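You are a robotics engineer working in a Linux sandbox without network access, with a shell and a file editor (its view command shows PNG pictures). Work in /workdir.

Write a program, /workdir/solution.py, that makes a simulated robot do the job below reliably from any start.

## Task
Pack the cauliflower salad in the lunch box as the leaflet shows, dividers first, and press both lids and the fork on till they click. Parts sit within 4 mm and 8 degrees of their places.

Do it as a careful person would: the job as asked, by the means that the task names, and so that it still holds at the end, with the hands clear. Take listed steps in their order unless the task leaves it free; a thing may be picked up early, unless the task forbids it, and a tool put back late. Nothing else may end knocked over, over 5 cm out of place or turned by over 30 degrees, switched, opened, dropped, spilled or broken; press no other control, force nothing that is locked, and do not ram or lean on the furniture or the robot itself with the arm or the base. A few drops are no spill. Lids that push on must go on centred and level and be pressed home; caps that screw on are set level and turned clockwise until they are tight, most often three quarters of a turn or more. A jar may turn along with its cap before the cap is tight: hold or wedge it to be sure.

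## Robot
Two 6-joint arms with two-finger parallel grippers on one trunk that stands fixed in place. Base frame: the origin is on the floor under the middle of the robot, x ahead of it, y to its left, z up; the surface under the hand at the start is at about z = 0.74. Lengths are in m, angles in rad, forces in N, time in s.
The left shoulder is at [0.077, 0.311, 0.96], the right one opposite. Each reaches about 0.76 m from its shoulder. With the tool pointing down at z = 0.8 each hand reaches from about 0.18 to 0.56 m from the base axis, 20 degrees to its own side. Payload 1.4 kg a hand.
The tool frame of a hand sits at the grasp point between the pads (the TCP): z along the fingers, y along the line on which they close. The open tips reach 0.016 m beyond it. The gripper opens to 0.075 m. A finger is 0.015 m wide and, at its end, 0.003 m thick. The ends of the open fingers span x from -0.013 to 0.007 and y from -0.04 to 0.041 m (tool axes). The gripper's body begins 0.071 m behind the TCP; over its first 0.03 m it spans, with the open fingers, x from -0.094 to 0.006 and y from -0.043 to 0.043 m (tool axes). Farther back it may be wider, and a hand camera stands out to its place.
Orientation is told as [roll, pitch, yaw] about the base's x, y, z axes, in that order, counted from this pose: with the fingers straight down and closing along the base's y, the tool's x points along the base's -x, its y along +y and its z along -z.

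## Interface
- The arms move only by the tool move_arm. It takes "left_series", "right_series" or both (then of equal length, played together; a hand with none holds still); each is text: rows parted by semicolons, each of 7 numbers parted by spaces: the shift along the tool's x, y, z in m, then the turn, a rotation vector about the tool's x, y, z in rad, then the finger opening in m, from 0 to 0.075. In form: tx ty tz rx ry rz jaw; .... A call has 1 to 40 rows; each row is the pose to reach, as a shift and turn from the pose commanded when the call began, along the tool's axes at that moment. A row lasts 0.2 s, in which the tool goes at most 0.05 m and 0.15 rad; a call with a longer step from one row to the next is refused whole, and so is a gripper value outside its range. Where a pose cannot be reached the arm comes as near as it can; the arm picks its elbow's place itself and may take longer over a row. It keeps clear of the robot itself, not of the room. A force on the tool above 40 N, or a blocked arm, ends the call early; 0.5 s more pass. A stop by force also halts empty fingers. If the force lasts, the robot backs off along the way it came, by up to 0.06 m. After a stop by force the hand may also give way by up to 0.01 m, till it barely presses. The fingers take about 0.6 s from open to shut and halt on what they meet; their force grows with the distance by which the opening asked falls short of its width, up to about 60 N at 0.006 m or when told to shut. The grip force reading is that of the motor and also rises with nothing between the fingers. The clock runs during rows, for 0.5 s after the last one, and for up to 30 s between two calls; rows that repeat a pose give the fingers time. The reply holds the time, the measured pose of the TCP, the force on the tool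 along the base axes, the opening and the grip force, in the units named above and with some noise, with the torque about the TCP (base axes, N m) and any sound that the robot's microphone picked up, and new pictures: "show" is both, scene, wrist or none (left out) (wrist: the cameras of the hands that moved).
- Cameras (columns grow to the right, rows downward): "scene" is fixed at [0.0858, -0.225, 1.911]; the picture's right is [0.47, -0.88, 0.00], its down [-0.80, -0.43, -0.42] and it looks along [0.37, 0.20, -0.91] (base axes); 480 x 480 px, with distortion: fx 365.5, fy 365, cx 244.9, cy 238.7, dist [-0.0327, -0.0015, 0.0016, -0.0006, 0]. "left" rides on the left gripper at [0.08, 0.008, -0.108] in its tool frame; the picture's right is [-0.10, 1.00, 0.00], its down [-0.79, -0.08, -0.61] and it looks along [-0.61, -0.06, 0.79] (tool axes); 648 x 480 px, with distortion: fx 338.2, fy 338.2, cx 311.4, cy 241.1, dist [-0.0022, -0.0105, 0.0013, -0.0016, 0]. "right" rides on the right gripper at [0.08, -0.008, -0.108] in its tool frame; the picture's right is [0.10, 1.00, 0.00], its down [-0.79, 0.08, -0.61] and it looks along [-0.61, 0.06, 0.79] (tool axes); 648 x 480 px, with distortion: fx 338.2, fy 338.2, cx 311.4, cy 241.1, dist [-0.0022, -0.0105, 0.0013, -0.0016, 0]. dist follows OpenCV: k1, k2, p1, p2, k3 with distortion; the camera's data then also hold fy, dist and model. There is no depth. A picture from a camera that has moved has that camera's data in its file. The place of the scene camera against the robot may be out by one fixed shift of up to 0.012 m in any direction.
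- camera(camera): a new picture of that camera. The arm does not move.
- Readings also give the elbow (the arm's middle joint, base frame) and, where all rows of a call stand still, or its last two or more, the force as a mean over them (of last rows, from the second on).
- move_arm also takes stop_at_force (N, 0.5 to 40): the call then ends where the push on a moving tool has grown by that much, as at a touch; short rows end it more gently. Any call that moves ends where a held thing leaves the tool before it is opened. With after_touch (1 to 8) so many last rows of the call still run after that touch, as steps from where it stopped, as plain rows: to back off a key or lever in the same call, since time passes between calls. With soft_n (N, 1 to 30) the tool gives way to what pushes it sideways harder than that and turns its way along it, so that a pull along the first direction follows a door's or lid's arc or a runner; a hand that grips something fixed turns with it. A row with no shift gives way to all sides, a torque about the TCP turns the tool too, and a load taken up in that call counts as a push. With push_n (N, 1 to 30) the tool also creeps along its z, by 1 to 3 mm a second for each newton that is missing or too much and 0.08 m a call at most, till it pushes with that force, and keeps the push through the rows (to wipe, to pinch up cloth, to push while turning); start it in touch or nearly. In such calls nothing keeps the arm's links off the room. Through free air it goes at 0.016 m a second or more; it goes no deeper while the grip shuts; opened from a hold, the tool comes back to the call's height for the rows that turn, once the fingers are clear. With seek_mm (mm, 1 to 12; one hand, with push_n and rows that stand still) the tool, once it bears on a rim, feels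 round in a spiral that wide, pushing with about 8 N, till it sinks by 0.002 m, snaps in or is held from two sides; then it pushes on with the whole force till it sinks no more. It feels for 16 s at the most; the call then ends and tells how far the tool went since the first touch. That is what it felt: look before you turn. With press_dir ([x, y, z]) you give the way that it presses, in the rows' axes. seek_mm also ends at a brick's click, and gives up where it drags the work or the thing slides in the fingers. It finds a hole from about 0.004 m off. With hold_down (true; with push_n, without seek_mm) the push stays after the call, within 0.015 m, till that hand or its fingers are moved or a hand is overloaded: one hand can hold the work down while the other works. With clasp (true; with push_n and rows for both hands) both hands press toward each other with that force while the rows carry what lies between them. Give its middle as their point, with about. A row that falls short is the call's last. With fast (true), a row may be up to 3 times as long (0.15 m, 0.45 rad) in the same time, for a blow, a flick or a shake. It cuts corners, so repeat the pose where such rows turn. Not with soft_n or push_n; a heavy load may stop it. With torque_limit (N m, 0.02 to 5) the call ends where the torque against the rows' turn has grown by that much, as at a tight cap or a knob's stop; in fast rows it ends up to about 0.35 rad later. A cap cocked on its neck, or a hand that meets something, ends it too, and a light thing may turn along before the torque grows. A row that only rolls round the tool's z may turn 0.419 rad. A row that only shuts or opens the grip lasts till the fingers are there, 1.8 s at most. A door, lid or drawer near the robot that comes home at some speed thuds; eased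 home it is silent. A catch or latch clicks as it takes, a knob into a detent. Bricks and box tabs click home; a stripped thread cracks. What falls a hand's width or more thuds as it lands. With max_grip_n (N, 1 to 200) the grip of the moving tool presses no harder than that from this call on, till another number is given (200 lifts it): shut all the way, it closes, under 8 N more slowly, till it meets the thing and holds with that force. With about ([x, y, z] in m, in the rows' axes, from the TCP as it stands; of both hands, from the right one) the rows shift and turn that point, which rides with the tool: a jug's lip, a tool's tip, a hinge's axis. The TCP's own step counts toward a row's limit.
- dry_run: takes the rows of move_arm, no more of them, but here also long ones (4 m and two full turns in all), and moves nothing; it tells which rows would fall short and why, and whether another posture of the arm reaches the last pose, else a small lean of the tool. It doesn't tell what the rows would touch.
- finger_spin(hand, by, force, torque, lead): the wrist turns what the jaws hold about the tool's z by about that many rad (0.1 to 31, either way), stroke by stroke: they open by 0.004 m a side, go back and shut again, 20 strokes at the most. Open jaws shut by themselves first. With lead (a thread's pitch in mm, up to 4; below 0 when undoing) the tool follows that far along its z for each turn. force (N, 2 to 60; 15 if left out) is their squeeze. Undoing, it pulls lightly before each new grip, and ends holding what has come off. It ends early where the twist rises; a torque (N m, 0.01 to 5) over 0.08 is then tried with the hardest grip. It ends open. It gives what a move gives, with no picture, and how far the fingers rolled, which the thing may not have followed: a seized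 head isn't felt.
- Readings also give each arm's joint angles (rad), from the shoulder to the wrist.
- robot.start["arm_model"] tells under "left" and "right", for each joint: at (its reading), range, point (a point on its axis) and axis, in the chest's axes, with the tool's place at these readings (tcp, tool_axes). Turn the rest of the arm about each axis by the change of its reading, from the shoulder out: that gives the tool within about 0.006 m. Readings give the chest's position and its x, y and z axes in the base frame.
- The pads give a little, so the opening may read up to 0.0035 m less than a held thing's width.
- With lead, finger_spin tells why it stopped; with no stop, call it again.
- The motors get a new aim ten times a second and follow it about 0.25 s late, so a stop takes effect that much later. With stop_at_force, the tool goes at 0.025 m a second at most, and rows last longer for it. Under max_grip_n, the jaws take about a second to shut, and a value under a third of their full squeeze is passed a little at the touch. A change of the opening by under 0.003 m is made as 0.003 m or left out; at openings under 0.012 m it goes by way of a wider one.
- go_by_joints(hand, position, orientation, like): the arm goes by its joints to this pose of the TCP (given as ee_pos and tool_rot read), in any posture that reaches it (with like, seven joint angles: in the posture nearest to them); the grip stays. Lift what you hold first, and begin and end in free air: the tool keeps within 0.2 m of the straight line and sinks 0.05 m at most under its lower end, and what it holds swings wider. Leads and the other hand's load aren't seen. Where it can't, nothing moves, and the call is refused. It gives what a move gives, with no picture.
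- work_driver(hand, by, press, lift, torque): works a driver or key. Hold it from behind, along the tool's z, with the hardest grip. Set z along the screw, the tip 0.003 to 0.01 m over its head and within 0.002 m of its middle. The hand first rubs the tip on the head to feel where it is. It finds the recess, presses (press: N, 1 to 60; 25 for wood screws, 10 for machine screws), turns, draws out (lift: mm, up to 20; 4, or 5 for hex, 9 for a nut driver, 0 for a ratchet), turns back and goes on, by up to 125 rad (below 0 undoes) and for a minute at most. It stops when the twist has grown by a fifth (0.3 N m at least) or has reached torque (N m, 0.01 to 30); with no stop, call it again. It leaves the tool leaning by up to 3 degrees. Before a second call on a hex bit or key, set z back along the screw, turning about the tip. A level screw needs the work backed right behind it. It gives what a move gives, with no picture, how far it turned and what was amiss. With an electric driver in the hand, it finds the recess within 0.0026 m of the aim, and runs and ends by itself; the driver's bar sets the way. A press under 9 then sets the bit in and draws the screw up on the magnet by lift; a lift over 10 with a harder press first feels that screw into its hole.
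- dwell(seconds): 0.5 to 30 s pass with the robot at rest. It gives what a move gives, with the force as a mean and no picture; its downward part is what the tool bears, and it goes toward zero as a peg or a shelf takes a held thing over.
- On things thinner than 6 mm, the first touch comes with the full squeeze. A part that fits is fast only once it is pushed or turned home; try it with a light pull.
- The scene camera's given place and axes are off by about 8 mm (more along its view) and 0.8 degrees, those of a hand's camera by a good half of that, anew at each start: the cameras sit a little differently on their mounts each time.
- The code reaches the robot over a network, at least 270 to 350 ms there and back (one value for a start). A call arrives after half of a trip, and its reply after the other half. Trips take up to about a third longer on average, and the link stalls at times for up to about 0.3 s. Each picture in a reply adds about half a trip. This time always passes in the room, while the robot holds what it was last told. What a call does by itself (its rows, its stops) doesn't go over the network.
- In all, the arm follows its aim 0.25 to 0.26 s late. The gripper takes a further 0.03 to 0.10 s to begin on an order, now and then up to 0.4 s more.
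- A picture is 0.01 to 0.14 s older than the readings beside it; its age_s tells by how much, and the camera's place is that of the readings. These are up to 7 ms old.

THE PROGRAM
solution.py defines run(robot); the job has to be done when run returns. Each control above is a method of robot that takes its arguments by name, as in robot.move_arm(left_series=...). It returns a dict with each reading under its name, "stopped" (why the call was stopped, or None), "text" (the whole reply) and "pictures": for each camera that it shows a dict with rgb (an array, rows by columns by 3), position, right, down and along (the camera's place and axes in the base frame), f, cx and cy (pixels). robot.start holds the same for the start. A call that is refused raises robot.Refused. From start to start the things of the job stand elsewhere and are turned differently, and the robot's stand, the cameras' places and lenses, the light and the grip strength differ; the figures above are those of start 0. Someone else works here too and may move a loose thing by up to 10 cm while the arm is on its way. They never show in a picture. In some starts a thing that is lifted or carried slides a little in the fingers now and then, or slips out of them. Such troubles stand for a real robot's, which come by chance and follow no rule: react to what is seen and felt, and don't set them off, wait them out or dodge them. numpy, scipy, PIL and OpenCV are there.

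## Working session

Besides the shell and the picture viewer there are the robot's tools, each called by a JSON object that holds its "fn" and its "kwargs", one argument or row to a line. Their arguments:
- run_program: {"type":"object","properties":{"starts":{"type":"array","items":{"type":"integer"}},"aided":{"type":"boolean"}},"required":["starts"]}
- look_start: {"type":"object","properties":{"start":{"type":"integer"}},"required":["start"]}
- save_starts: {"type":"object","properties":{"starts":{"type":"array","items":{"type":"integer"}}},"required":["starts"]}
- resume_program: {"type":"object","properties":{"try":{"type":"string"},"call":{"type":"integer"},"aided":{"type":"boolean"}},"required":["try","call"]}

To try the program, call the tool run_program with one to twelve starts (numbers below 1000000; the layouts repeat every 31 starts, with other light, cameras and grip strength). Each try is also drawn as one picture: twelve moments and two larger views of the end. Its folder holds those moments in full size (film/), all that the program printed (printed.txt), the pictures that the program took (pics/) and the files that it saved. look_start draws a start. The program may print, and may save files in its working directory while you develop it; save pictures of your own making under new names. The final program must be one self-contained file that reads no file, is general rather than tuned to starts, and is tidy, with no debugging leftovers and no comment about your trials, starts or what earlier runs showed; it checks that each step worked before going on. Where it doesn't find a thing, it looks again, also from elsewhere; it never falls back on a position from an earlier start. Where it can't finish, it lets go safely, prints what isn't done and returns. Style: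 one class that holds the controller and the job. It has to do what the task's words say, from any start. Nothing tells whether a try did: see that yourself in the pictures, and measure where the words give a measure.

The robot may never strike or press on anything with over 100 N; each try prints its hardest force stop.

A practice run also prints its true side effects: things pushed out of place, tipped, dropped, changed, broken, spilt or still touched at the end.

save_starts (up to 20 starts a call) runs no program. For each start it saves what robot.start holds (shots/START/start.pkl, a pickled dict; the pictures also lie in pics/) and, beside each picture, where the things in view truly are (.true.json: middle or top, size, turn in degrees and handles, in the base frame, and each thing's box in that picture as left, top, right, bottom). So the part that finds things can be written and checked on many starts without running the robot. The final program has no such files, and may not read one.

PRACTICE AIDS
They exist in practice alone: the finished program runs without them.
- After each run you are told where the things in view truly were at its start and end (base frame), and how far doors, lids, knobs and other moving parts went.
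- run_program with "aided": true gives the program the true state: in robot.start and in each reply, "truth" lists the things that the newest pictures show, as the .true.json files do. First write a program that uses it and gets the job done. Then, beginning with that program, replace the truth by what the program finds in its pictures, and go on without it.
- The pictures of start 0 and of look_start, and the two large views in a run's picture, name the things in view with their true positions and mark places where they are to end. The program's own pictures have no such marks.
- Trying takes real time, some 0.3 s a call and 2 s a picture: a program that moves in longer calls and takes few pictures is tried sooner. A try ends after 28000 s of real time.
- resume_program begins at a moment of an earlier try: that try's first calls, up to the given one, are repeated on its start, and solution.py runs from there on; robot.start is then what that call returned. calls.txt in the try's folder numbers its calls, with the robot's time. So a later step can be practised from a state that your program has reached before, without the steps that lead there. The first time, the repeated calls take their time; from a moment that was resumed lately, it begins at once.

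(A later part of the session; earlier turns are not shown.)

```bash
cd /workdir/dev; cat src/c_things.py; cat src/e_find.py
```

```text
# ---------------------------------------------------------------------------------- the things

def ring(radius, z, x=0.0, y=0.0):
    around = np.linspace(0, 2 * np.pi, 40, endpoint=False)
    return np.c_[x + radius * np.cos(around), y + radius * np.sin(around), z + 0 * around]


def rounded(size, corner, z, inset=0.0):
    """A level rectangle with rounded corners."""
    arcs = ring(corner - inset, z)
    arcs[:, :2] += np.sign(arcs[:, :2] + 1e-9) * (np.array(size[:2]) / 2 - corner)
    return arcs


def lathe(*profile):
    """Corners of a round body from pairs of radius and height in mm."""
    return np.vstack([ring(radius / 1000, z / 1000) for radius, z in profile])


def prism(*layers):
    """Corners of a body that is mirrored in y, from lists of x, half width and z in mm."""
    return np.vstack([grid(xs, [-half, half], zs) for xs, half, zs in layers]) / 1000


def cylinder(diameter, height, foot=0.0):
    return solid(shift(z=foot), (diameter, diameter, height), diameter / 2)


def face(name, height, x, y=None):
    """The patch of colour by which a thing is first found: a disc, or a strip if it has two sizes."""
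    return Record(colour=name, height=height, size=(x, y or x), corner=0.0 if y else x / 2)


BOX_SIZE = (0.162, 0.236, 0.05)
BOX_WALL = 0.003
BOX_FLOOR = 0.004
BOX_SHELL = part(np.vstack([rounded(BOX_SIZE, 0.0074, z, inset) for z, inset in
                            ((0.001, 0.0025), (0.003, 0.001), (0.048, 0), (0.0493, 0.0005), (0.05, 0.0018))]),
                 "teal", 0.005, above=0.006)
BOX_WALLS = [solid(shift(x=s * (BOX_SIZE[0] - BOX_WALL) / 2), (BOX_WALL, *BOX_SIZE[1:])) for s in (1, -1)] + \
            [solid(shift(y=s * (BOX_SIZE[1] - BOX_WALL) / 2), (BOX_SIZE[0], BOX_WALL, BOX_SIZE[2])) for s in (1, -1)]
FAR_RING, NEAR_RING = (0.0386, -0.0811), (-0.0391, -0.0811)
BOX_RINGS = [part(np.vstack([ring(0.0244, z, *middle) for z in (0.005, 0.0117)]),
                  "not teal", 0.005, above=0.011, behind=BOX_WALLS)
             for middle in (FAR_RING, NEAR_RING)]
BOX_SOCKETS = [solid(shift(*middle), (0.0488, 0.0488, 0.0117), 0.0244) for middle in (FAR_RING, NEAR_RING)]
SLOTS = (0.01125, -0.04575)
BOX_RIBS = [solid(shift(x, y), (0.006, 0.009, 0.044)) for x in (0.075, -0.075) for y in SLOTS]
GATE = 0.043        # a divider this far above its place is between the box's rim and the tops of the ribs
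PLATE = prism(([-77.5, 77.5], 1.5, [2, 42]), ([-75.5, 75.5], 0.9, [0, 44]))
PLATE_BODY = solid(np.eye(4), (0.155, 0.003, 0.044))
FILLED_SLOTS = [part(PLATE + (0, y, BOX_FLOOR), "white", 0.005, above=0.007, weight=0.35, behind=BOX_WALLS + BOX_RIBS)
                for y in SLOTS]

# The workstation, from the middle of its cutting board.
BOARD = solid(np.eye(4), (0.232, 0.232, 0.008))
BOARD_TOP = part(prism(([-116, 116], 116, [7.5])), "white", 0.005)
BOARD_FACE = face("white", 0.008, 0.21, 0.21)
TABLE_LOW, TABLE_HIGH = np.array([-0.256, -0.9]), np.array([0.142, 0.224])
LEAFLET = solid(frame(about(1, 0.17), (0.054, -0.338, 0)) @ shift(x=0.05), (0.1, 0.428, 0.305))
WALL = solid(shift(0.201, 0, -0.1), (0.1, 3.0, 1.5))
ROBOT_BODY = [solid(shift(0.045, 0, 0.77), (0.26, 0.86, 0.092)), solid(shift(0.01, 0, 0.86), (0.2, 0.76, 1.0))]

PAD = np.array([-0.0015, 0.0, 0.008])       # where the fingers bear on a thing, in the tool frame
LEANS = np.arange(-0.39, 0.92, 0.13)
ROUND = np.arange(24) * np.pi / 12


def rolled(height, *angles):
    """Poses of a thing of this height that is rolled about its middle."""
    return shift(z=height / 2) @ frame(about(0, np.array(angles, float))) @ shift(z=-height / 2)


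def toppled(tilt, height, middle):
    """Poses of a round thing that has fallen over; a point on its axis, at middle, then lies at this height."""
    return frame(about(2, ROUND[::3]) @ about(1, tilt), height * UP) @ shift(z=-middle)


def holds(height, headings=(0.0,), leans=LEANS, rolls=(0.0,), offsets=(0.0,), sides=rolled(0, 0)):
    """Ways to grip a thing from these sides, as poses of the tool in the thing's frame, and their cost.
    Fingers that lean far aim a little short and low."""
    along, heading, lean, roll = grid(offsets, headings, leans, rolls).T
    rot = attitude(heading, lean, roll)
    aim = np.c_[along - 0.004 * ramp(lean, 0.65, 0.9), 0 * along, height - 0.009 * ramp(lean, 1.15, 1.55)]
    return Record(poses=(sides[:, None] @ frame(rot, aim - rot @ PAD)).reshape(-1, 4, 4),
                  cost=np.tile(np.abs(roll) + 20 * np.abs(along - offsets[0]), len(sides)))


def slack(radius, rolls=(0.0,), pitches=(0.0,), drops=(0.0,)):
    """Poses from which a flat-bottomed thing comes down on its place when it is let go, and their cost."""
    roll, pitch, drop = grid(rolls, pitches, drops).T
    edge = frame(pos=radius * unit(np.c_[pitch, -roll, 0 * roll]))
    tilt = frame(about(1, pitch) @ about(0, roll))
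    return Record(poses=frame(pos=np.outer(drop, UP)) @ edge @ tilt @ inverse(edge),
                  cost=4 * np.hypot(roll, pitch) + 10 * (np.hypot(roll, pitch) > 1) + 90 * drop)


def either(first, second):
    return Record(poses=np.vstack([first.poses, second.poses]), cost=np.r_[first.cost, second.cost])


NO_SLACK = slack(0)
# Poses of the shut fingers for a push, from the top of a thing.
PUSHES = holds(-0.003, np.radians(range(0, 360, 5)), np.arange(-0.39, 0.92, 0.04)).poses


def kind(name, parts, bodies, places, **more):
    """What the program knows of one kind of thing.

    parts, held_parts: its outline, standing and in the fingers
    bodies, screens: the solids that keep the hand off, and that hide what is behind it
    places: x, y, z and yaw in the box's frame
    free: whether it stands at its place with nothing to guide or hold it
    spills: whether it has to be kept level
    face, inside: its first sign in the pictures, and points with the colour that they show
    decoys: solids, from the board, in which other things look like it
    turns: the yaws at which it looks the same
    falls: the poses in which it may lie when it has fallen over
    width, squeeze, holds, fallen_holds: how it is gripped
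    slips: how far it may have slid and swung between the fingers
    shoves: how far the fingers may move it as they take it in the box
    slacks, table_slack: how it may be let go at each place, and on the table
    rest: how far above its place it is let go
    descent: the heights above that through which it sinks, from the one at which it is lined up
    nudges: the shifts with which it is offered, one for each try
    press: the opening and the point at which it is pressed home
    """
    outer = np.vstack([piece.corners for piece in parts])
    edges = outer[::3]
    if len(outer) <= 60:
        edges = np.vstack([np.linspace(a, b, 6) for a in outer[::2] for b in outer[1::3]])
    usual = dict(held_parts=parts, screens=bodies, free=False, spills=False, turns=ROUND, falls=(), fallen_holds=None,
                 shoves=(0.0,), slacks=[NO_SLACK] * len(places), table_slack=NO_SLACK, rest=0.0, descent=(0.012, 0),
                 nudges=np.zeros((2, 2)), press=None, slips=(), decoys=[LEAFLET])
    return Record(name=name, parts=parts, bodies=bodies, places=[level(*place) for place in places], edges=edges,
                  height=outer[:, 2].max(), **{**usual, **more})


FORK_HANDLE, FORK_HEAD = solid(shift(x=-0.0205), (0.1, 0.014, 0.012)), solid(shift(x=0.051), (0.04, 0.022, 0.003))
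LID_CLIP = solid(shift(z=0.012), (0.025, 0.06, 0.017))
LID_FRAME = [solid(shift(x=s * 0.082), (0.014, 0.252, 0.012)) for s in (1, -1)] + \
            [solid(shift(y=s * 0.119), (0.178, 0.014, 0.012)) for s in (1, -1)]
RACK = solid(shift(z=-0.005), (0.09, 0.05, 0.018))

DIVIDER = kind(
    "divider",
    [part(PLATE, "white", 0.004, above=0.016, weight=0.4)],
    [PLATE_BODY], [(0, y, BOX_FLOOR) for y in SLOTS],
    held_parts=[part(PLATE, "white", 0.004, weight=0.4)] +
               [part(prism(([x], 0.8, [z])), "white", 0.0008, behind=[PLATE_BODY])
                for x, z in grid((-77.5, 77.5), (2, 42))],
    face=face("white", 0.042, 0.14, 0.004), inside=[spot(prism((range(-70, 71, 10), 0, [25, 35])), "white")],
    decoys=[LEAFLET, solid(np.eye(4), (0.26, 0.26, 0.1))], turns=(0, np.pi),
    width=0.003, squeeze=60, holds=holds(0.032, offsets=(-0.014, -0.028, -0.042)), slips=grid((0.0025, -0.0025), [0]),
    descent=(0.057, 0.015, 0), nudges=np.array([(0, 0), (-1, -0.7), (-1, 0.7)]) / 1000)
FLORET = kind(
    "floret",
    [part(lathe((16.8, 17), (18.8, 19.3), (19.5, 23), (18.4, 26.2), (11, 32), (7, 33.3)),
          "cream", weight=0.15, rough=0.001)],
    [cylinder(0.04, 0.028)], [(x, y, BOX_FLOOR) for x in (0.051, -0.051, 0) for y in (0.08925, 0.03925)],
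    face=face("cream", 0.024, 0.028),
    inside=[spot(lathe((6, 24), (12, 22)), "cream"),
            spot(lathe((7, 2), (8, 6)), "stalk", -0.4, 0.6, behind=[cylinder(0.038, 0.011, foot=0.015)])],
    width=0.04, squeeze=5, holds=holds(0.022, rolls=(0, -0.1, 0.1, -0.2, 0.2, -0.45, 0.45)),
    fallen_holds=holds(0.022, (np.pi / 2,), (0.0,), (0, -0.2, 0.2, -0.45, 0.45),
                       sides=rolled(0.044, *np.linspace(-2, 2, 31))),
    slacks=[slack(0.01, drops=(0, 0.005))] * 6, shoves=(0, 0.002, 0.004, 0.006, 0.009),
    table_slack=slack(0.01, rolls=(0, 1.1, -1.1)),
    free=True, rest=0.0015, falls=toppled(1.13, 0.0195, 0.02))
CUCUMBER = kind(
    "cucumber chunk",
    [part(lathe((20.3, 24)), "pale green", weight=0.25),
     part(lathe((20.3, 0.5), (20.3, 24)), "cucumber", 0.004, weight=0.15)],
    [cylinder(0.041, 0.024)], [(x, -0.0172, BOX_FLOOR) for x in (0.051, -0.051, 0)],
    face=face("cucumber", 0.024, 0.028),
    inside=[spot(lathe((5, 24), (14, 24)), "pale green", 0.05, 0.3, behind=[cylinder(0.042, 0.026)]),
            spot(lathe((20, 8), (20, 16)), "dark green", 0.05, 0.3, behind=[cylinder(0.042, 0.024)])],
    width=0.041, squeeze=6, holds=holds(0.022, leans=np.arange(-0.39, 1.6, 0.065)),
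    slacks=[slack(0.02, rolls, drops=(0, 0.006, 0.012, 0.018)) for rolls in [(0, -0.1, 0.1, -0.19, 0.19)] * 2 + [(0,)]],
    table_slack=slack(0.02, pitches=(0, 0.2, 0.4, 0.6, 0.8)),
    free=True, rest=0.0015, falls=toppled(np.pi / 2, 0.0205, 0.0144))
CORN_CUP = kind(
    "corn cup",
    [part(lathe((19.4, 0.5), (26.8, 37.5), (26.3, 38.5)), "yellow", weight=0.25)],
    [cylinder(0.053, 0.038)], [(*NEAR_RING, BOX_FLOOR)],
    face=face("yellow", 0.034, 0.04), inside=[spot(lathe((8, 34), (18, 34)), "yellow")],
    width=0.053, squeeze=6, holds=holds(0.037, leans=LEANS[2:]), spills=True)
POT = kind(
    "dressing pot",
    [part(lathe((20, 0.5), (22.4, 20), (22.4, 36.5)), "pot", above=0.012, weight=0.25)],
    [cylinder(0.045, 0.037)], [(*FAR_RING, BOX_FLOOR)],
    face=face("pale green", 0.035, 0.028),
    inside=[spot(lathe((12, 35)), "pale green", 0.05, 0.3), spot(lathe((22, 25)), "pot")],
    width=0.045, squeeze=6, holds=holds(0.033, leans=LEANS[2:]), spills=True)
POT_LID = kind(
    "dressing pot lid",
    [part(lathe((25.8, 0.3), (25.8, 11), (24.8, 12)), "green", weight=0.3)],
    [cylinder(0.052, 0.012)], [(*FAR_RING, 0.032)],
    face=face("green", 0.012, 0.04), inside=[spot(lathe((8, 12), (20, 12)), "green")],
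    width=0.052, squeeze=8, holds=holds(0.0135, leans=np.arange(-0.39, 1.35, 0.13), sides=rolled(0.012, 0, np.pi)),
    table_slack=slack(0.026, pitches=(0, 0.2, -0.2, 0.4, -0.4, 1.15, -1.15), drops=(0, 0.025, 0.035, 0.045)),
    slips=grid([0], (-0.2, -0.4, 0.4)),     # with its wall in shadow it looks as if it had swung by 0.2
    descent=(0.013, 0), press=(0.0, (0, 0, 0.012)),
    nudges=np.array([(0, 0), (2.5, 0), (-2.5, 0), (0, 2.5), (0, -2.5), (0, 0)]) / 1000)
BOX_LID = kind(
    "lunch box lid",
    [part(prism(([-85, 85], 122, [0.3, 11.5])), "teal", 0.005, weight=0.5),
     part(prism(([-12.5, 12.5], 30, [13, 26.5]), ([-11, 11], 30, [29])), "teal", weight=0.3)],
    [solid(np.eye(4), (0.17, 0.244, 0.012)), LID_CLIP], [(0, 0, 0.041)], screens=LID_FRAME + [LID_CLIP],
    face=face("teal", 0.022, 0.018, 0.05), inside=[spot(grid([-0.008, 0, 0.008], [-0.02, 0, 0.02], [0.025]), "teal")],
    width=0.06, squeeze=30, holds=holds(0.026), turns=(0, np.pi), rest=0.001, press=(OPEN, (0, 0, 0.012)))
FORK = kind(
    "fork",
    [part(prism(([-70.5, 29.5], 7, [0, 11.7])), "orange", weight=0.3, behind=[FORK_HEAD]),
     part(prism(([29.5], 7, [0, 2.5]), ([41], 11.5, [0, 2.5]), ([70.5], 10.5, [0, 2])),
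          "orange", weight=0.3, behind=[FORK_HANDLE])],
    [FORK_HANDLE, FORK_HEAD], [(0, -0.0057, 0.065, -np.pi / 2)],
    face=face("orange", 0.006, 0.13, 0.01), inside=[spot(prism((range(-65, 30, 6), 2, [8])), "orange")],
    falls=np.vstack([level(0, 0, 0, turn) @ rolled(0.0117, 0.45, -0.45, np.pi / 2, -np.pi / 2, np.pi)
                     for turn in (0, np.pi)]),
    width=0.014, squeeze=20, turns=(0,),
    holds=holds(0.0135, headings=(0, np.pi), offsets=(-0.055,), sides=rolled(0.0117, *ROUND[::6])),
    slacks=[slack(0.007, rolls=(0, -0.07, 0.07, -0.14, 0.14, -0.21, 0.21))],
    table_slack=either(slack(0.007, rolls=(0, 0.5, -0.5, 0.68, -0.68, np.pi), drops=(0, 0.004, 0.008, 0.012)),
                       slack((0.07, 0.007, 0), rolls=(0, 0.5, -0.5), pitches=(1.3,), drops=(0.006,))),
    rest=0.001, descent=(0.01, 0), nudges=np.zeros((4, 2)), press=(0.0, (-0.006, 0, 0.012)))

SHUT_BOX = [Record(**{**vars(piece), "corners": apply(BOX_LID.places[0], piece.corners)}) for piece in BOX_LID.parts]
STEPS = (DIVIDER, FLORET, CUCUMBER, CORN_CUP, POT, POT_LID, BOX_LID, FORK)


def middle_of(thing):
    return apply(thing.pose, UP[None] * thing.kind.height / 2)[0]


def has_fallen(thing):
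    return tilt_of(thing.pose) > 0.5


def top_of(thing):
    """The point over the middle of a thing's outline, at its greatest height."""
    points = apply(thing.pose, thing.kind.edges)
    return np.r_[points[:, :2].mean(0), points[:, 2].max()]


    # ------------------------------------------------------------------------------ finding the things

    def find_board(self, views):
        """Finds the cutting board, and by it the table's edges, the leaflet and the wall."""
        x, y = self.box[:2, 3]
        for guess in patches(views, BOARD_FACE, (x - 0.02, y + 0.24), (x + 0.15, y + 0.45), 2):
            found = fit(views, guess, [BOARD_TOP], [0.02, 0.02, 0.002, 0.003, 0.003, 0.02], (40, 25, 12, 6, 4))
            if found.share > 0.5:
                self.board = level(*found.pose[:2, 3], TABLE, yaw_of(found.pose))
                self.room = ROBOT_BODY + carried(self.board, [BOARD, LEAFLET, WALL])
                return True
        return False

    def ground(self, points):
        """The height of what is under points, and their distance from the step at the board's edge."""
        step = distance(points * (1, 1, 0), solid(shift(z=-1 - TABLE) @ self.board, (*2 * BOARD.half[:2], 2)))
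        return TABLE + np.where(step < 0, 2 * BOARD.half[2], BOX_FLOOR * self.in_box(points)), np.abs(step)

    def in_box(self, points, margin=0.0):
        return (np.abs((points - self.box[:3, 3]) @ self.box[:3, :2]) < np.array(BOX_SIZE[:2]) / 2 + margin).all(-1)

    def at_wall(self, thing):
        return distance(middle_of(thing), *carried(self.board, [WALL])) < 0.045

    def covered(self):
        """Whether the lid lies loose on the box and hides it."""
        return any(not lid.fast and self.in_box(lid.pose[:3, 3], 0.05) and not any(lid is arm.held for arm in self.arms)
                   for lid in self.of_kind(BOX_LID))

    @staticmethod
    def match(kind, guess, views, spread, widths, screens, spots=None):
        """Fits a thing to the views and scores the fit by its outline and by the colours of so many
        spots, or leniently by the first."""
        found = fit(views[:4], guess, kind.parts, spread, widths, screens)
        if kind is POT_LID:
            sides = sorted(found.pose @ rolled(kind.height, 0, np.pi), key=tilt_of)
            found.pose = sides[1] if hollow(views[:4], sides[0]) else sides[0]
        fills = [filling(views, found.pose, area, screens, not spots) for area in kind.inside[:spots or 1]]
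        found.fills = fills
        found.score = found.share * float(ramp(found.seen, 0.1, 0.3)) * np.prod(fills)
        found.sure = found.score > 0.5 and min(fills) > 0.85 and tilt_of(found.pose) < 0.06
        return found

    def examine(self, kind, guess, views, screens, lift=0.0):
        """Fits a thing near a rough pose, in each of the ways in which it may lie there, on the ground or
        on something that lifts it."""
        middle = apply(guess, UP[None] * kind.height / 2)[0]
        views = sorted([view for view in views if in_view(view, middle + UP * kind.height / 2)],
                       key=lambda view: length(view.pose[:3, 3] - middle))
        floor, step = self.ground(middle)
        upright = level(*middle[:2], guess[2, 3] if lift else floor + (0.005 if kind is DIVIDER else 0), yaw_of(guess))
        firm, loose = (0.002, 0.003, 1.0), (0.005, 0.15, 0.94)      # spread in height and tilt, and credit
        tries = [(upright @ level(0, 0, 0, turn), *(loose if lift else firm))
                 for turn in ((0, np.pi) if kind is FORK else (0,))]
        if tilt_of(guess) > 0.06 or guess[2, 3] > upright[2, 3] + 0.004:
            tries.append((guess, *loose))
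        at_edge = len(kind.turns) > 2 and step < 0.03
        if at_edge:
            outward = np.round(np.arctan2(*(middle - self.board[:3, 3])[1::-1]) / (np.pi / 2)) * np.pi / 2
            tries += [(level(*middle[:2], 2 * (TABLE + BOARD.half[2]) - floor), *firm),
                      (level(*middle[:2], TABLE + 0.006, outward) @ frame(about(1, 0.25)), 0.005, 0.2, 0.94)]
        spots = 1 if kind is CUCUMBER and self.in_box(middle) else len(kind.inside)     # its skin is too dark there
        finds = []

        def attempt(pose, rise, tilt, credit):
            spread = [0.01, 0.01, rise, tilt, tilt, max(1e-3 if len(kind.turns) > 2 else 0.1, tilt * (tilt > 0.1))]
            widths = (40, 25, 16, 10, 7, 6) if kind is BOX_LID and credit < 1 else (16, 10, 7, 6)
            found = self.match(kind, pose, views, spread, widths, screens, spots)
            support = self.ground(apply(found.pose, ring(0.008, 0)))[0].max()
            found.score *= 0.6 if at_edge and credit == 1 and abs(found.pose[2, 3] - support) > 0.005 else credit
            finds.append(found)
            return found.score > 0.88

        if not any(attempt(*each) for each in tries):
            best = max(finds, key=lambda found: found.score).pose @ shift(z=kind.height / 2)
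            for fall in kind.falls:
                pose = level(*best[:3, 3], yaw_of(best)) @ shift(z=-kind.height / 2) @ fall
                if attempt(pose, 0.003 + lift / 10, 0.15, 0.9) or max(found.score for found in finds) < 0.1:
                    break
        self.last_finds = finds
        return max(finds, key=lambda found: found.score)

    def detect(self, views, middle, extent, least):
        """Adds the missing things that the views show around a point. By the box they may lie on top of something."""
        low = np.maximum(middle[:2] - extent, self.board[:2, 3] + TABLE_LOW)
        high = np.minimum(middle[:2] + extent, self.board[:2, 3] + TABLE_HIGH)
        self.admit(self.candidates(views, low, high, 0.0), least)
        low, high = np.maximum(low, self.box[:2, 3] - (0.13, 0.17)), np.minimum(high, self.box[:2, 3] + (0.13, 0.17))
        finds = [found for lift in (0.016, 0.032, 0.048, 0.064) for found in self.candidates(views, low, high, lift)]
        self.admit(finds, max(least, 0.45))

    def candidates(self, views, low, high, lift):
        """Fits of the missing kinds of things within these bounds. Those that have misled before count less."""
        screens, finds = self.screens(), []
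        for kind in filter(self.missing, STEPS) if (high - low > 0.01).all() else ():
            count, first = len(kind.places), len(finds)
            for rank, guess in enumerate(patches(views, kind.face, low, high, 3 * count + 7, lift)):
                if rank >= count + 5 and (lift or sum(found.score > 0.5 for found in finds[first:]) >= count):
                    break
                if all(distance(guess[:3, 3] + 0.02 * UP, decoy) > 0.01 for decoy in carried(self.board, kind.decoys)):
                    found = self.examine(kind, guess, views, screens, lift)
                    found.kind = kind
                    found.score *= 0.6 ** sum(other is kind and length(place - found.pose[:3, 3]) < 0.03
                                              for other, place in self.refuted)
                    finds.append(found)
        self.all_finds = finds
        return finds

    def admit(self, finds, least):
        """Takes the best of the fits for things, unless they lie within something else. Against the white
        wall a fit is never sure."""
        for found in sorted(finds, key=lambda found: (found.kind is not BOX_LID, -found.score)):
            kind, foot = found.kind, found.pose[:3, 3]
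            thing = Record(kind=kind, pose=found.pose, sure=found.sure, place=None, fast=False, doubted=False, tries=0)
            clash = (any(length(middle_of(thing) - middle_of(other)) < 0.025 for other in self.things)
                     or kind is DIVIDER and nearest(foot[None], self.solids(None, "bodies"), 0.01)[0] < 0
                     or kind is BOX_LID and self.in_box(foot, 0.06) and foot[2] < TABLE + 0.015)
            if found.score > least and not clash and self.missing(kind):
                thing.sure &= not self.at_wall(thing)
                self.things.append(thing)

    def of_kind(self, kind):
        return [thing for thing in self.things if thing.kind is kind]

    def missing(self, kind):
        return len(kind.places) - len(self.of_kind(kind))

    def survey(self):
        """Looks over the whole table, from other sides too as long as something is missing."""
        kept = [thing for thing in self.things if thing.place is not None]
        for turn, lean, ahead in ((0, 0.1, 0), (0.6, 0.25, 0.04), (-0.6, 0.0, -0.03)):
            views = []
            for arm, targets in ((self.left, ((-0.12, 0.1), (0.1, 0.2), (0.1, 0.44), (-0.1, 0.48), (-0.1, 0.27))),
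                                 (self.right, ((0.06, -0.35), (-0.11, -0.3), (-0.13, -0.05), (0.02, -0.03)))):
                for x, y in targets:
                    views.append(self.look_at(arm, self.box[:3, 3] + (x + ahead, y, 0), 0.28, lean, turn))
            views = [view for view in views if view]
            if self.board is not None or self.find_board(views):
                self.things = kept
                self.detect(views, self.box[:3, 3], 1.0, 0.3)
                if not any(self.missing(kind) for kind in STEPS):
                    return
                kept = [thing for thing in self.things if thing.sure or thing.place is not None]
        if self.board is None:
            raise RuntimeError("the cutting board was not found")

    def follow_box(self, view):
        """Takes the box to be where this view shows it, with all that is in it. Tells whether it is shown."""
        if self.covered():
            return False
        guess = level(*self.box[:2, 3], TABLE, yaw_of(self.box))
        lid = next((thing for thing in self.of_kind(BOX_LID) if thing.fast), None)
        if view.arm.held and view.arm.held.kind is BOX_LID:
            view = cleared(view)
        slots = [FILLED_SLOTS[thing.place] for thing in self.of_kind(DIVIDER) if thing.fast]
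        found = fit([view], guess, SHUT_BOX if lid else [BOX_SHELL] + BOX_RINGS + slots,
                    [0.002, 0.002, 0.0008, 0.003, 0.003, 0.01], (14, 8, 4, 3), self.solids(lid, "screens"))
        self.last_box = found
        if found.share < 0.4 or found.visible < 24:
            return False
        self.move_box(found.pose)
        return True

    def move_box(self, pose):
        for thing in self.things:
            if self.in_box(middle_of(thing)) and not any(thing is arm.held for arm in self.arms):
                thing.pose = pose @ inverse(self.box) @ thing.pose
        self.box = pose

    def recover_box(self, arm):
        """Finds the box anew from farther off."""
        for turn, lean in ((0, 0.1), (0.5, 0.3), (-0.5, 0.0)):
            view = self.look_at(arm, self.box[:3, 3], 0.3, lean, turn)
            found = view and not self.follow_box(view) and self.find_box(view)
            if found:
                self.move_box(level(*found.pose[:2, 3], TABLE, yaw_of(found.pose)))
            if view and self.follow_box(view):
                return
        raise RuntimeError("the lunch box was lost from sight")

    def confirm(self, thing, views, tilt=0.003):
        """Corrects the pose of a thing by views that should show it. Tells whether they do."""
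        tilt = max(tilt, 0.05 * (tilt_of(thing.pose) > 0.06))
        spread = [0.006, 0.006, 0.0015 + 0.01 * tilt, tilt, tilt, 1e-3 if len(thing.kind.turns) > 2 else 0.05]
        found = self.match(thing.kind, thing.pose, views, spread, (20, 12, 6, 4), self.screens(thing))
        self.last_confirm = found
        if found.score > 0.25:
            thing.pose = found.pose
        return found.score > 0.25

    def look_around(self, point):
        """Close views of a place from three sides. In the box they are steep, and lined up on the box."""
        arm = min(self.arms, key=lambda arm: length(point - SHOULDER[arm.side]))
        boxed, views = self.in_box(point) and not self.covered(), []
        for turn, lean in ((-0.7, 0.1), (0.0, -0.1), (0.7, 0.1)) if boxed else ((-0.9, 0.6), (0.0, 0.1), (0.9, 0.6)):
            view = self.look_at(arm, point, 0.21, lean, turn)
            if view and (not boxed or self.follow_box(view)):
                view.box = self.box
                views.append(view)
        for view in views:
            view.pose = self.box @ inverse(view.box) @ view.pose
        if boxed and not views:
            self.recover_box(arm)
        return views

    def study(self, thing):
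        """Looks closely at a thing that was not seen well. If it is not plainly there, a better fit is
        sought around it, and if it is gone, over the whole table."""
        middle = middle_of(thing)
        views = self.look_around(middle)
        found = self.examine(thing.kind, thing.pose, views, self.screens(thing))
        self.things = [other for other in self.things if other is not thing]
        if found.score < 0.3 and thing.doubted:
            self.refuted.append((thing.kind, thing.pose[:3, 3]))
        if found.score < 0.7:
            self.detect(views, middle, 0.11, max(0.5, found.score + 0.1))
        if self.missing(thing.kind) and found.score > 0.3:
            thing.pose, thing.sure = found.pose, True
            self.things.append(thing)
            return
        if self.missing(thing.kind):
            self.survey()
        for other in self.of_kind(thing.kind):
            away = length(middle_of(other) - middle)
            if away < 0.06 and other.place is None:
                other.tries = max(other.tries, thing.tries)
            if away < 0.01:
                other.sure = other.doubted = True
```

```bash
cd /workdir/dev; cat devrun.py; cat sol_job.py; cat sol_far.py; cat s135.py; cat s194.py; cat mk.sh
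```

```text
"""Development runner: logs against the truth and keeps checkpoints."""
from job import *
from harness import *
import glob
NAMES={'floret':'raw floret','corn cup':'sweet corn cup','fork':'picnic fork'}
def mm(x): return np.round(np.asarray(x,float)*1e3,1).tolist()
def dg(x): return np.round(np.degrees(x),1).tolist()
class Dev(Packer):
    quiet=True
    def say(s,*a): print(s.robot.n,*a,flush=True)
    def look(s,arm):
        v=super().look(arm);v.n=s.robot.n
        for t in s.robot.truth or []:
            if t['name']=='lunch box': s.tbox=t
        pickle.dump((s.robot.n,arm.side,v.pose,s.tool(arm),s.box,[(t.kind.name,t.pose,t.place,t is arm.held) for t in s.things],arm.grip if arm.held else None,arm.greys[:20],arm.width),open('views.pkl','ab'))
        return v
    def true(s,thing):
        T=[t for t in s.robot.truth or [] if t['name']==NAMES.get(thing.kind.name,thing.kind.name)]
        return min(T,key=lambda t:length(t['centre']-middle_of(thing))) if T else None
    def err(s,thing):
        t=s.true(thing)
        return 'e%s t%d/%d'%(mm(middle_of(thing)-t['centre']),np.degrees(tilt_of(thing.pose)),t['tilt']) if t else ''
    def rel(s,thing):
        """estimated and true offset from the nearest place, in the box frame"""
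        t=s.true(thing);P=min(thing.kind.places,key=lambda P:length((s.box@P)[:3,3]-thing.pose[:3,3]));m=P[:3,3]+UP*thing.kind.height/2
        e=apply(inverse(s.box),middle_of(thing)[None])[0]-m;o='est%s t%d'%(mm(e),np.degrees(tilt_of(thing.pose)))
        if t and hasattr(s,'tbox'): o+=' TRUE%s t%d'%(mm(about(2,-yaw_of(s.box))@(np.array(t['centre'])-s.tbox['centre']+(0,0,.025))-m),t['tilt'])
        return o
    def confirm(s,thing,views,*a):
        before=thing.pose;r=super().confirm(thing,views,*a);f=s.last_confirm
        s.say('  confirm',thing.kind.name[:8],len(views),'sc%.2f seen%.2f'%(f.score,f.seen),'d',mm(f.pose[:3,3]-before[:3,3]),s.rel(thing) if s.in_box(middle_of(thing)) else s.err(thing));return r
    def follow_box(s,view):
        if s.covered(): s.say('  covered');return False
        b=s.box;r=super().follow_box(view);f=s.last_box
        if not s.quiet or not r: s.say('  box sh%.2f seen%.2f'%(f.share,f.seen),'d',mm(f.pose[:3,3]-b[:3,3]),dg(yaw_of(f.pose)-yaw_of(b)),'z',mm(f.pose[2,3]-TABLE),'e',mm(f.pose[:2,3]-s.tbox['centre'][:2]) if hasattr(s,'tbox') else '')
        return r
    def check_grip(s,arm,view):
        g=inverse(arm.grip);r=super().check_grip(arm,view);f=s.last_grip;d=offset(inverse(s.tool(arm))@f.pose,g)
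        s.say('  grip sc%.2f seen%.2f'%(f.score,f.seen),'w',mm(arm.width),'d',mm(d[:3]),dg(d[3:]),s.err(arm.held));return r
    def lower(s,arm,goal,heights,lever):
        r=super().lower(arm,goal,heights,lever);d=offset(s.tool(arm),goal)
        s.say('  down',mm(d[:3]),dg(d[3:]),'att',np.round(np.degrees(angles_of(goal))).tolist(),'F',arm.force.round(0).tolist());return r
    def line_up(s,arm,goal,entry,lever):
        r=super().line_up(arm,goal,entry,lever)
        if not r: s.say('  HELD UP',mm(offset(s.tool(arm),goal)[:3]),'F',arm.force.round(0).tolist())
        return r
    def release(s,arm):
        t=arm.held
        if s.in_box(middle_of(t)): s.say('  let go',s.rel(t).split(' TRUE')[0],'F',arm.force.round(0).tolist())
        super().release(arm)
    def pick(s,thing,leg):
        s.say('PICK',thing.kind.name,thing.pose[:2,3].round(3),leg.arm.side,*(('cost%.1f'%leg.cost,'direct' if leg.spot is None else leg.spot[:2,3].round(2)) if hasattr(leg,'cost') else ('TURN',)))
        r=super().pick(thing,leg)
        if not r: s.say('  PICK FAILED w',mm(leg.arm.width))
        return r
    def put(s,*a):
        r=super().put(*a)
        if not r: s.say('  PUT FAILED')
        return r
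    def press(s,thing):
        s.say('PRESS',thing.kind.name);s.last_force=None;super().press(thing);s.say('  pressed',s.last_force,s.clicked)
    def slide(s,thing,index,strokes):
        s.say('SLIDE',strokes.__name__,s.rel(thing));r=super().slide(thing,index,strokes)
        s.say('  slid to',s.rel(thing).split(' TRUE')[0]) if r else s.say('  NO SLIDE')
        return r
    def study(s,thing):
        s.say('STUDY',thing.kind.name,thing.pose[:2,3].round(3));super().study(thing);s.say('  studied',[round(float(f.score),2) for f in s.last_finds],s.rel(thing) if s.in_box(middle_of(thing)) else s.err(thing))
    def inspect(s,things):
        s.say('INSPECT',len(things));return super().inspect(things)
    def survey(s):
        s.say('SURVEY');super().survey();s.say('  missing',[(k.name,s.missing(k)) for k in STEPS if s.missing(k)],'unsure',[t.kind.name for t in s.things if not t.sure])
    def admit(s,finds,least):
        n=len(s.things);super().admit(finds,least)
        if n>3 and finds: s.say('  admit',[(f.kind.name[:6],round(float(f.score),2)) for f in finds if f.score>.15],[(t.kind.name,s.err(t)) for t in s.things[n:]])
    def plan(s,thing,place):
        r=super().plan(thing,place)
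        if r is None: s.say('NO PLAN',thing.kind.name,thing.pose[:3,3].round(3),dg(tilt_of(thing.pose)))
        return r
    def prepare(s):
        if s.box is None: super().prepare()
    def next_move(s,kind):
        s.save();return super().next_move(kind)
    def pack(s,kind):
        s.save();super().pack(kind);s.say('DONE',kind.name)
    def save(s):
        pickle.dump({k:v for k,v in s.__dict__.items() if k not in('robot','drops','stage') and not k.startswith(('last_','all_'))},open('ck%d.pkl'%s.robot.n,'wb'))
    @classmethod
    def resume(cls,robot,run,n):
        s=cls.__new__(cls);s.__dict__.update(pickle.load(open('/workdir/runs/%s/ck%d.pkl'%(run,n),'rb')));s.robot=Rec(robot);s.robot.n=n
        for t in s.things: t.kind=[k for k in STEPS if k.name==t.kind.name][0]
        s.shunned=getattr(s,'shunned',[]);s.clicked=False;s.refuted=[([k for k in STEPS if k.name==a.name][0],b) for a,b in getattr(s,'refuted',[])]
        for a in s.arms: a.slipped=False
        for t in s.things: t.doubted=getattr(t,'doubted',False)
        if run.startswith('013'):
            s.room=ROBOT_BODY+carried(s.board,[BOARD,LEAFLET,WALL])+s.room[5:]
            for t in s.of_kind(DIVIDER): t.pose,t.fast=s.seat(DIVIDER,t.place),True
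        return s
class Drop(Dev):
    """Practice only: opens the fingers at chosen moments. drops: {kind name: [stage or None for each carry]}"""
    drops={};stage=None
    def fumble(s,arm):
        s.say('*** DROP',arm.held.kind.name,s.stage,arm.held.pose[:3,3].round(3));s.stage=None
        Packer.play(s,arm,[arm.aim]*3,min(OPEN,arm.width+.012));Packer.play(s,arm,[arm.aim]*6,0.0)
    def pick(s,thing,leg):
        r=super().pick(thing,leg);todo=s.drops.get(thing.kind.name)
        s.stage=todo.pop(0) if r and todo else None
        if s.stage=='rise': s.fumble(leg.arm);return False
        return r
    def drive(s,arm,path,**o):
        if arm.held and isinstance(s.stage,float):
            super().drive(arm,path[:int(len(path)*s.stage)+1]);s.fumble(arm);return 'lost'
        return super().drive(arm,path,**o)
    def line_up(s,arm,goal,entry,lever):
        if arm.held and s.stage=='hover': s.fumble(arm)
        if arm.held and s.stage=='half': s.creep(arm,raised(goal,.035),lever);s.fumble(arm)
        return super().line_up(arm,goal,entry,lever)
def whole(robot,p=None):
    p=p or Dev(Rec(robot));t=time.time();c=time.process_time()
    p.work();p.say('END',int(time.time()-t),int(time.process_time()-c))
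def only(*kinds):
    class Part(Dev):
        def review(s): pass
        def pack(s,kind):
            if any(kind is k for k in kinds): super().pack(kind)
    return Part
class Bias(Dev):
    """Practice only: sets the first cucumbers down off their places."""
    bias=None;active=False
    def seat(s,kind,index):
        p=super().seat(kind,index)
        if kind is CUCUMBER and s.active and s.bias and index in s.bias: p=p@shift(*s.bias[index])
        return p
    def put(s,arm,spot,index):
        k=arm.held.kind;s.active=k is CUCUMBER and spot is None
        r=super().put(arm,spot,index)
        if s.active and r and s.bias and index in s.bias: s.say('*** BIAS',index,s.bias.pop(index))
        s.active=False
        return r
def _straighten(s,arm):
    s.say('STRAIGHTEN');Packer.straighten(s,arm);s.say('  straightened',bool(arm.held))
def _slot_in(s,arm,goal,heights,lever):
    z0=s.tool(arm)[2,3]-goal[2,3];r=Packer.slot_in(s,arm,goal,heights,lever)
    s.say('  SLOT from',mm(z0),'to',mm(r),'el%.2f'%arm.q[2],'F',arm.force.round(0).tolist());return r
Dev.straighten=_straighten;Dev.slot_in=_slot_in
def _straighten(s,arm):
    s.say('STRAIGHTEN');Packer.straighten(s,arm)
    if arm.held: Dev.look(s,arm);s.say('  straightened',s.err(arm.held),s.true(arm.held)['foot_top_z'])
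Dev.straighten=_straighten
def hushed(robot,p=None):
    import contextlib,re,collections
    with open('dev.txt','w') as f, contextlib.redirect_stdout(f): whole(robot,p)
    rows=open('dev.txt').read().split('\n');c=collections.Counter()
    for r in rows:
        for k in('PUT FAILED','PICK FAILED','HELD UP','NO PLAN','STRAIGHTEN','SLIDE','SURVEY','out of reach','left the tool','passed its limit','blocked','thud','STUDY'):
            c[k]+=k in r
    print({k:v for k,v in c.items() if v},*rows[-4:-1],sep='\n')
import sys; sys.path.insert(0,'/workdir/dev')
from devrun import *
def run(robot): hushed(robot)
import sys; sys.path.insert(0,'/workdir/dev')
from devrun import *
class Far(only(FLORET)):
    """Practice only: ends once the floret from the wall is in the box."""
    def next_move(s,kind):
        loose=[t for t in s.of_kind(kind) if t.place is None]
        if not any(s.at_wall(t) or has_fallen(t) for t in loose): raise RuntimeError('wall floret done')
        return super().next_move(kind)
def run(robot): hushed(robot,Far(Rec(robot)))
from s87b import *
def views_of(run):
    out={}
    with open('/workdir/runs/%s/views.pkl'%run,'rb') as f:
        while True:
            try: v=pickle.load(f);out[v[0]]=v
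            except EOFError: return out
def rebuild(s,L,V,n):
    _,side,pose,tool,box,things,grip,greys,width=V[n]
    arm=s.left if side=='left' else s.right;arm.width=width;arm.greys=list(greys)
    class Rb:
        def camera(_,camera): return decode(L[n][2])
    s.robot=Rb();v=Packer.look(s,arm);v.pose=pose;s.robot=R()
    return v,tool,grip,things,L[n][2].get('truth')
def draw(v,pose,parts,col,im):
    for p in parts:
        pts,_=outline(v,apply(pose,p.corners),0.002)
        for u in project(v,pts): cv2.circle(im,tuple(np.int32(np.rint(u))),0,col,-1)
if __name__=='__main__':
    run='049_start171';L=load('/workdir/runs/'+run);V=views_of(run);s=load_ck(run,75);ims=[]
    for n in range(76,100):
        name,kw,r=L[n];print(n,name,r.get('right_gripper_width'),r.get('right_ft_force'),[ (np.round(t['centre'],4).tolist(),t['tilt']) for t in r.get('truth') or [] if t['name']=='divider'])
    for n in (77,88,95,218):
        v,tool,grip,things,T=rebuild(s,L,V,n);im=np.ascontiguousarray(np.clip(v.image*1.3,0,255).astype(np.uint8))
        if grip is not None: draw(v,tool@inverse(grip),DIVIDER.parts,(255,0,0),im)
        ims.append(im)
    sheet(ims,2)
from s135 import *
import time,glob
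run='061_start56';ns=sorted(int(f.split('ck')[-1][:-4]) for f in glob.glob('../runs/%s/ck*.pkl'%run))
for n in ns[-9::4]:
    s=load_ck(run,n);s.room=ROBOT_BODY+carried(s.board,[BOARD,LEAFLET,WALL])+s.room[5:];s.say=lambda *a:0;t,i=Packer.next_move(s,FLORET)
    for dy in (0,-.008):
        t.pose=shift(y=dy)@t.pose
        t0=time.time();leg=Packer.plan(s,t,i)
        if leg:
            tool=t.pose@leg.turn@leg.hold;head=apply(inverse(leg.hold),.022*UP[None])[0]
            print(n,middle_of(t),dg(tilt_of(t.pose)),'cost %.1f'%leg.cost,'att',dg(angles_of(tool)),'head',mm(head),'free',mm(s.clearance(leg.arm,tool[None],hand_points(.044),s.obstacles(t),.02)),leg.spot[:2,3],'%.1fs'%(time.time()-t0))
        else: print(n,middle_of(t),None)
#!/bin/bash
cd /workdir/dev; cat src/*.py > job.py
```

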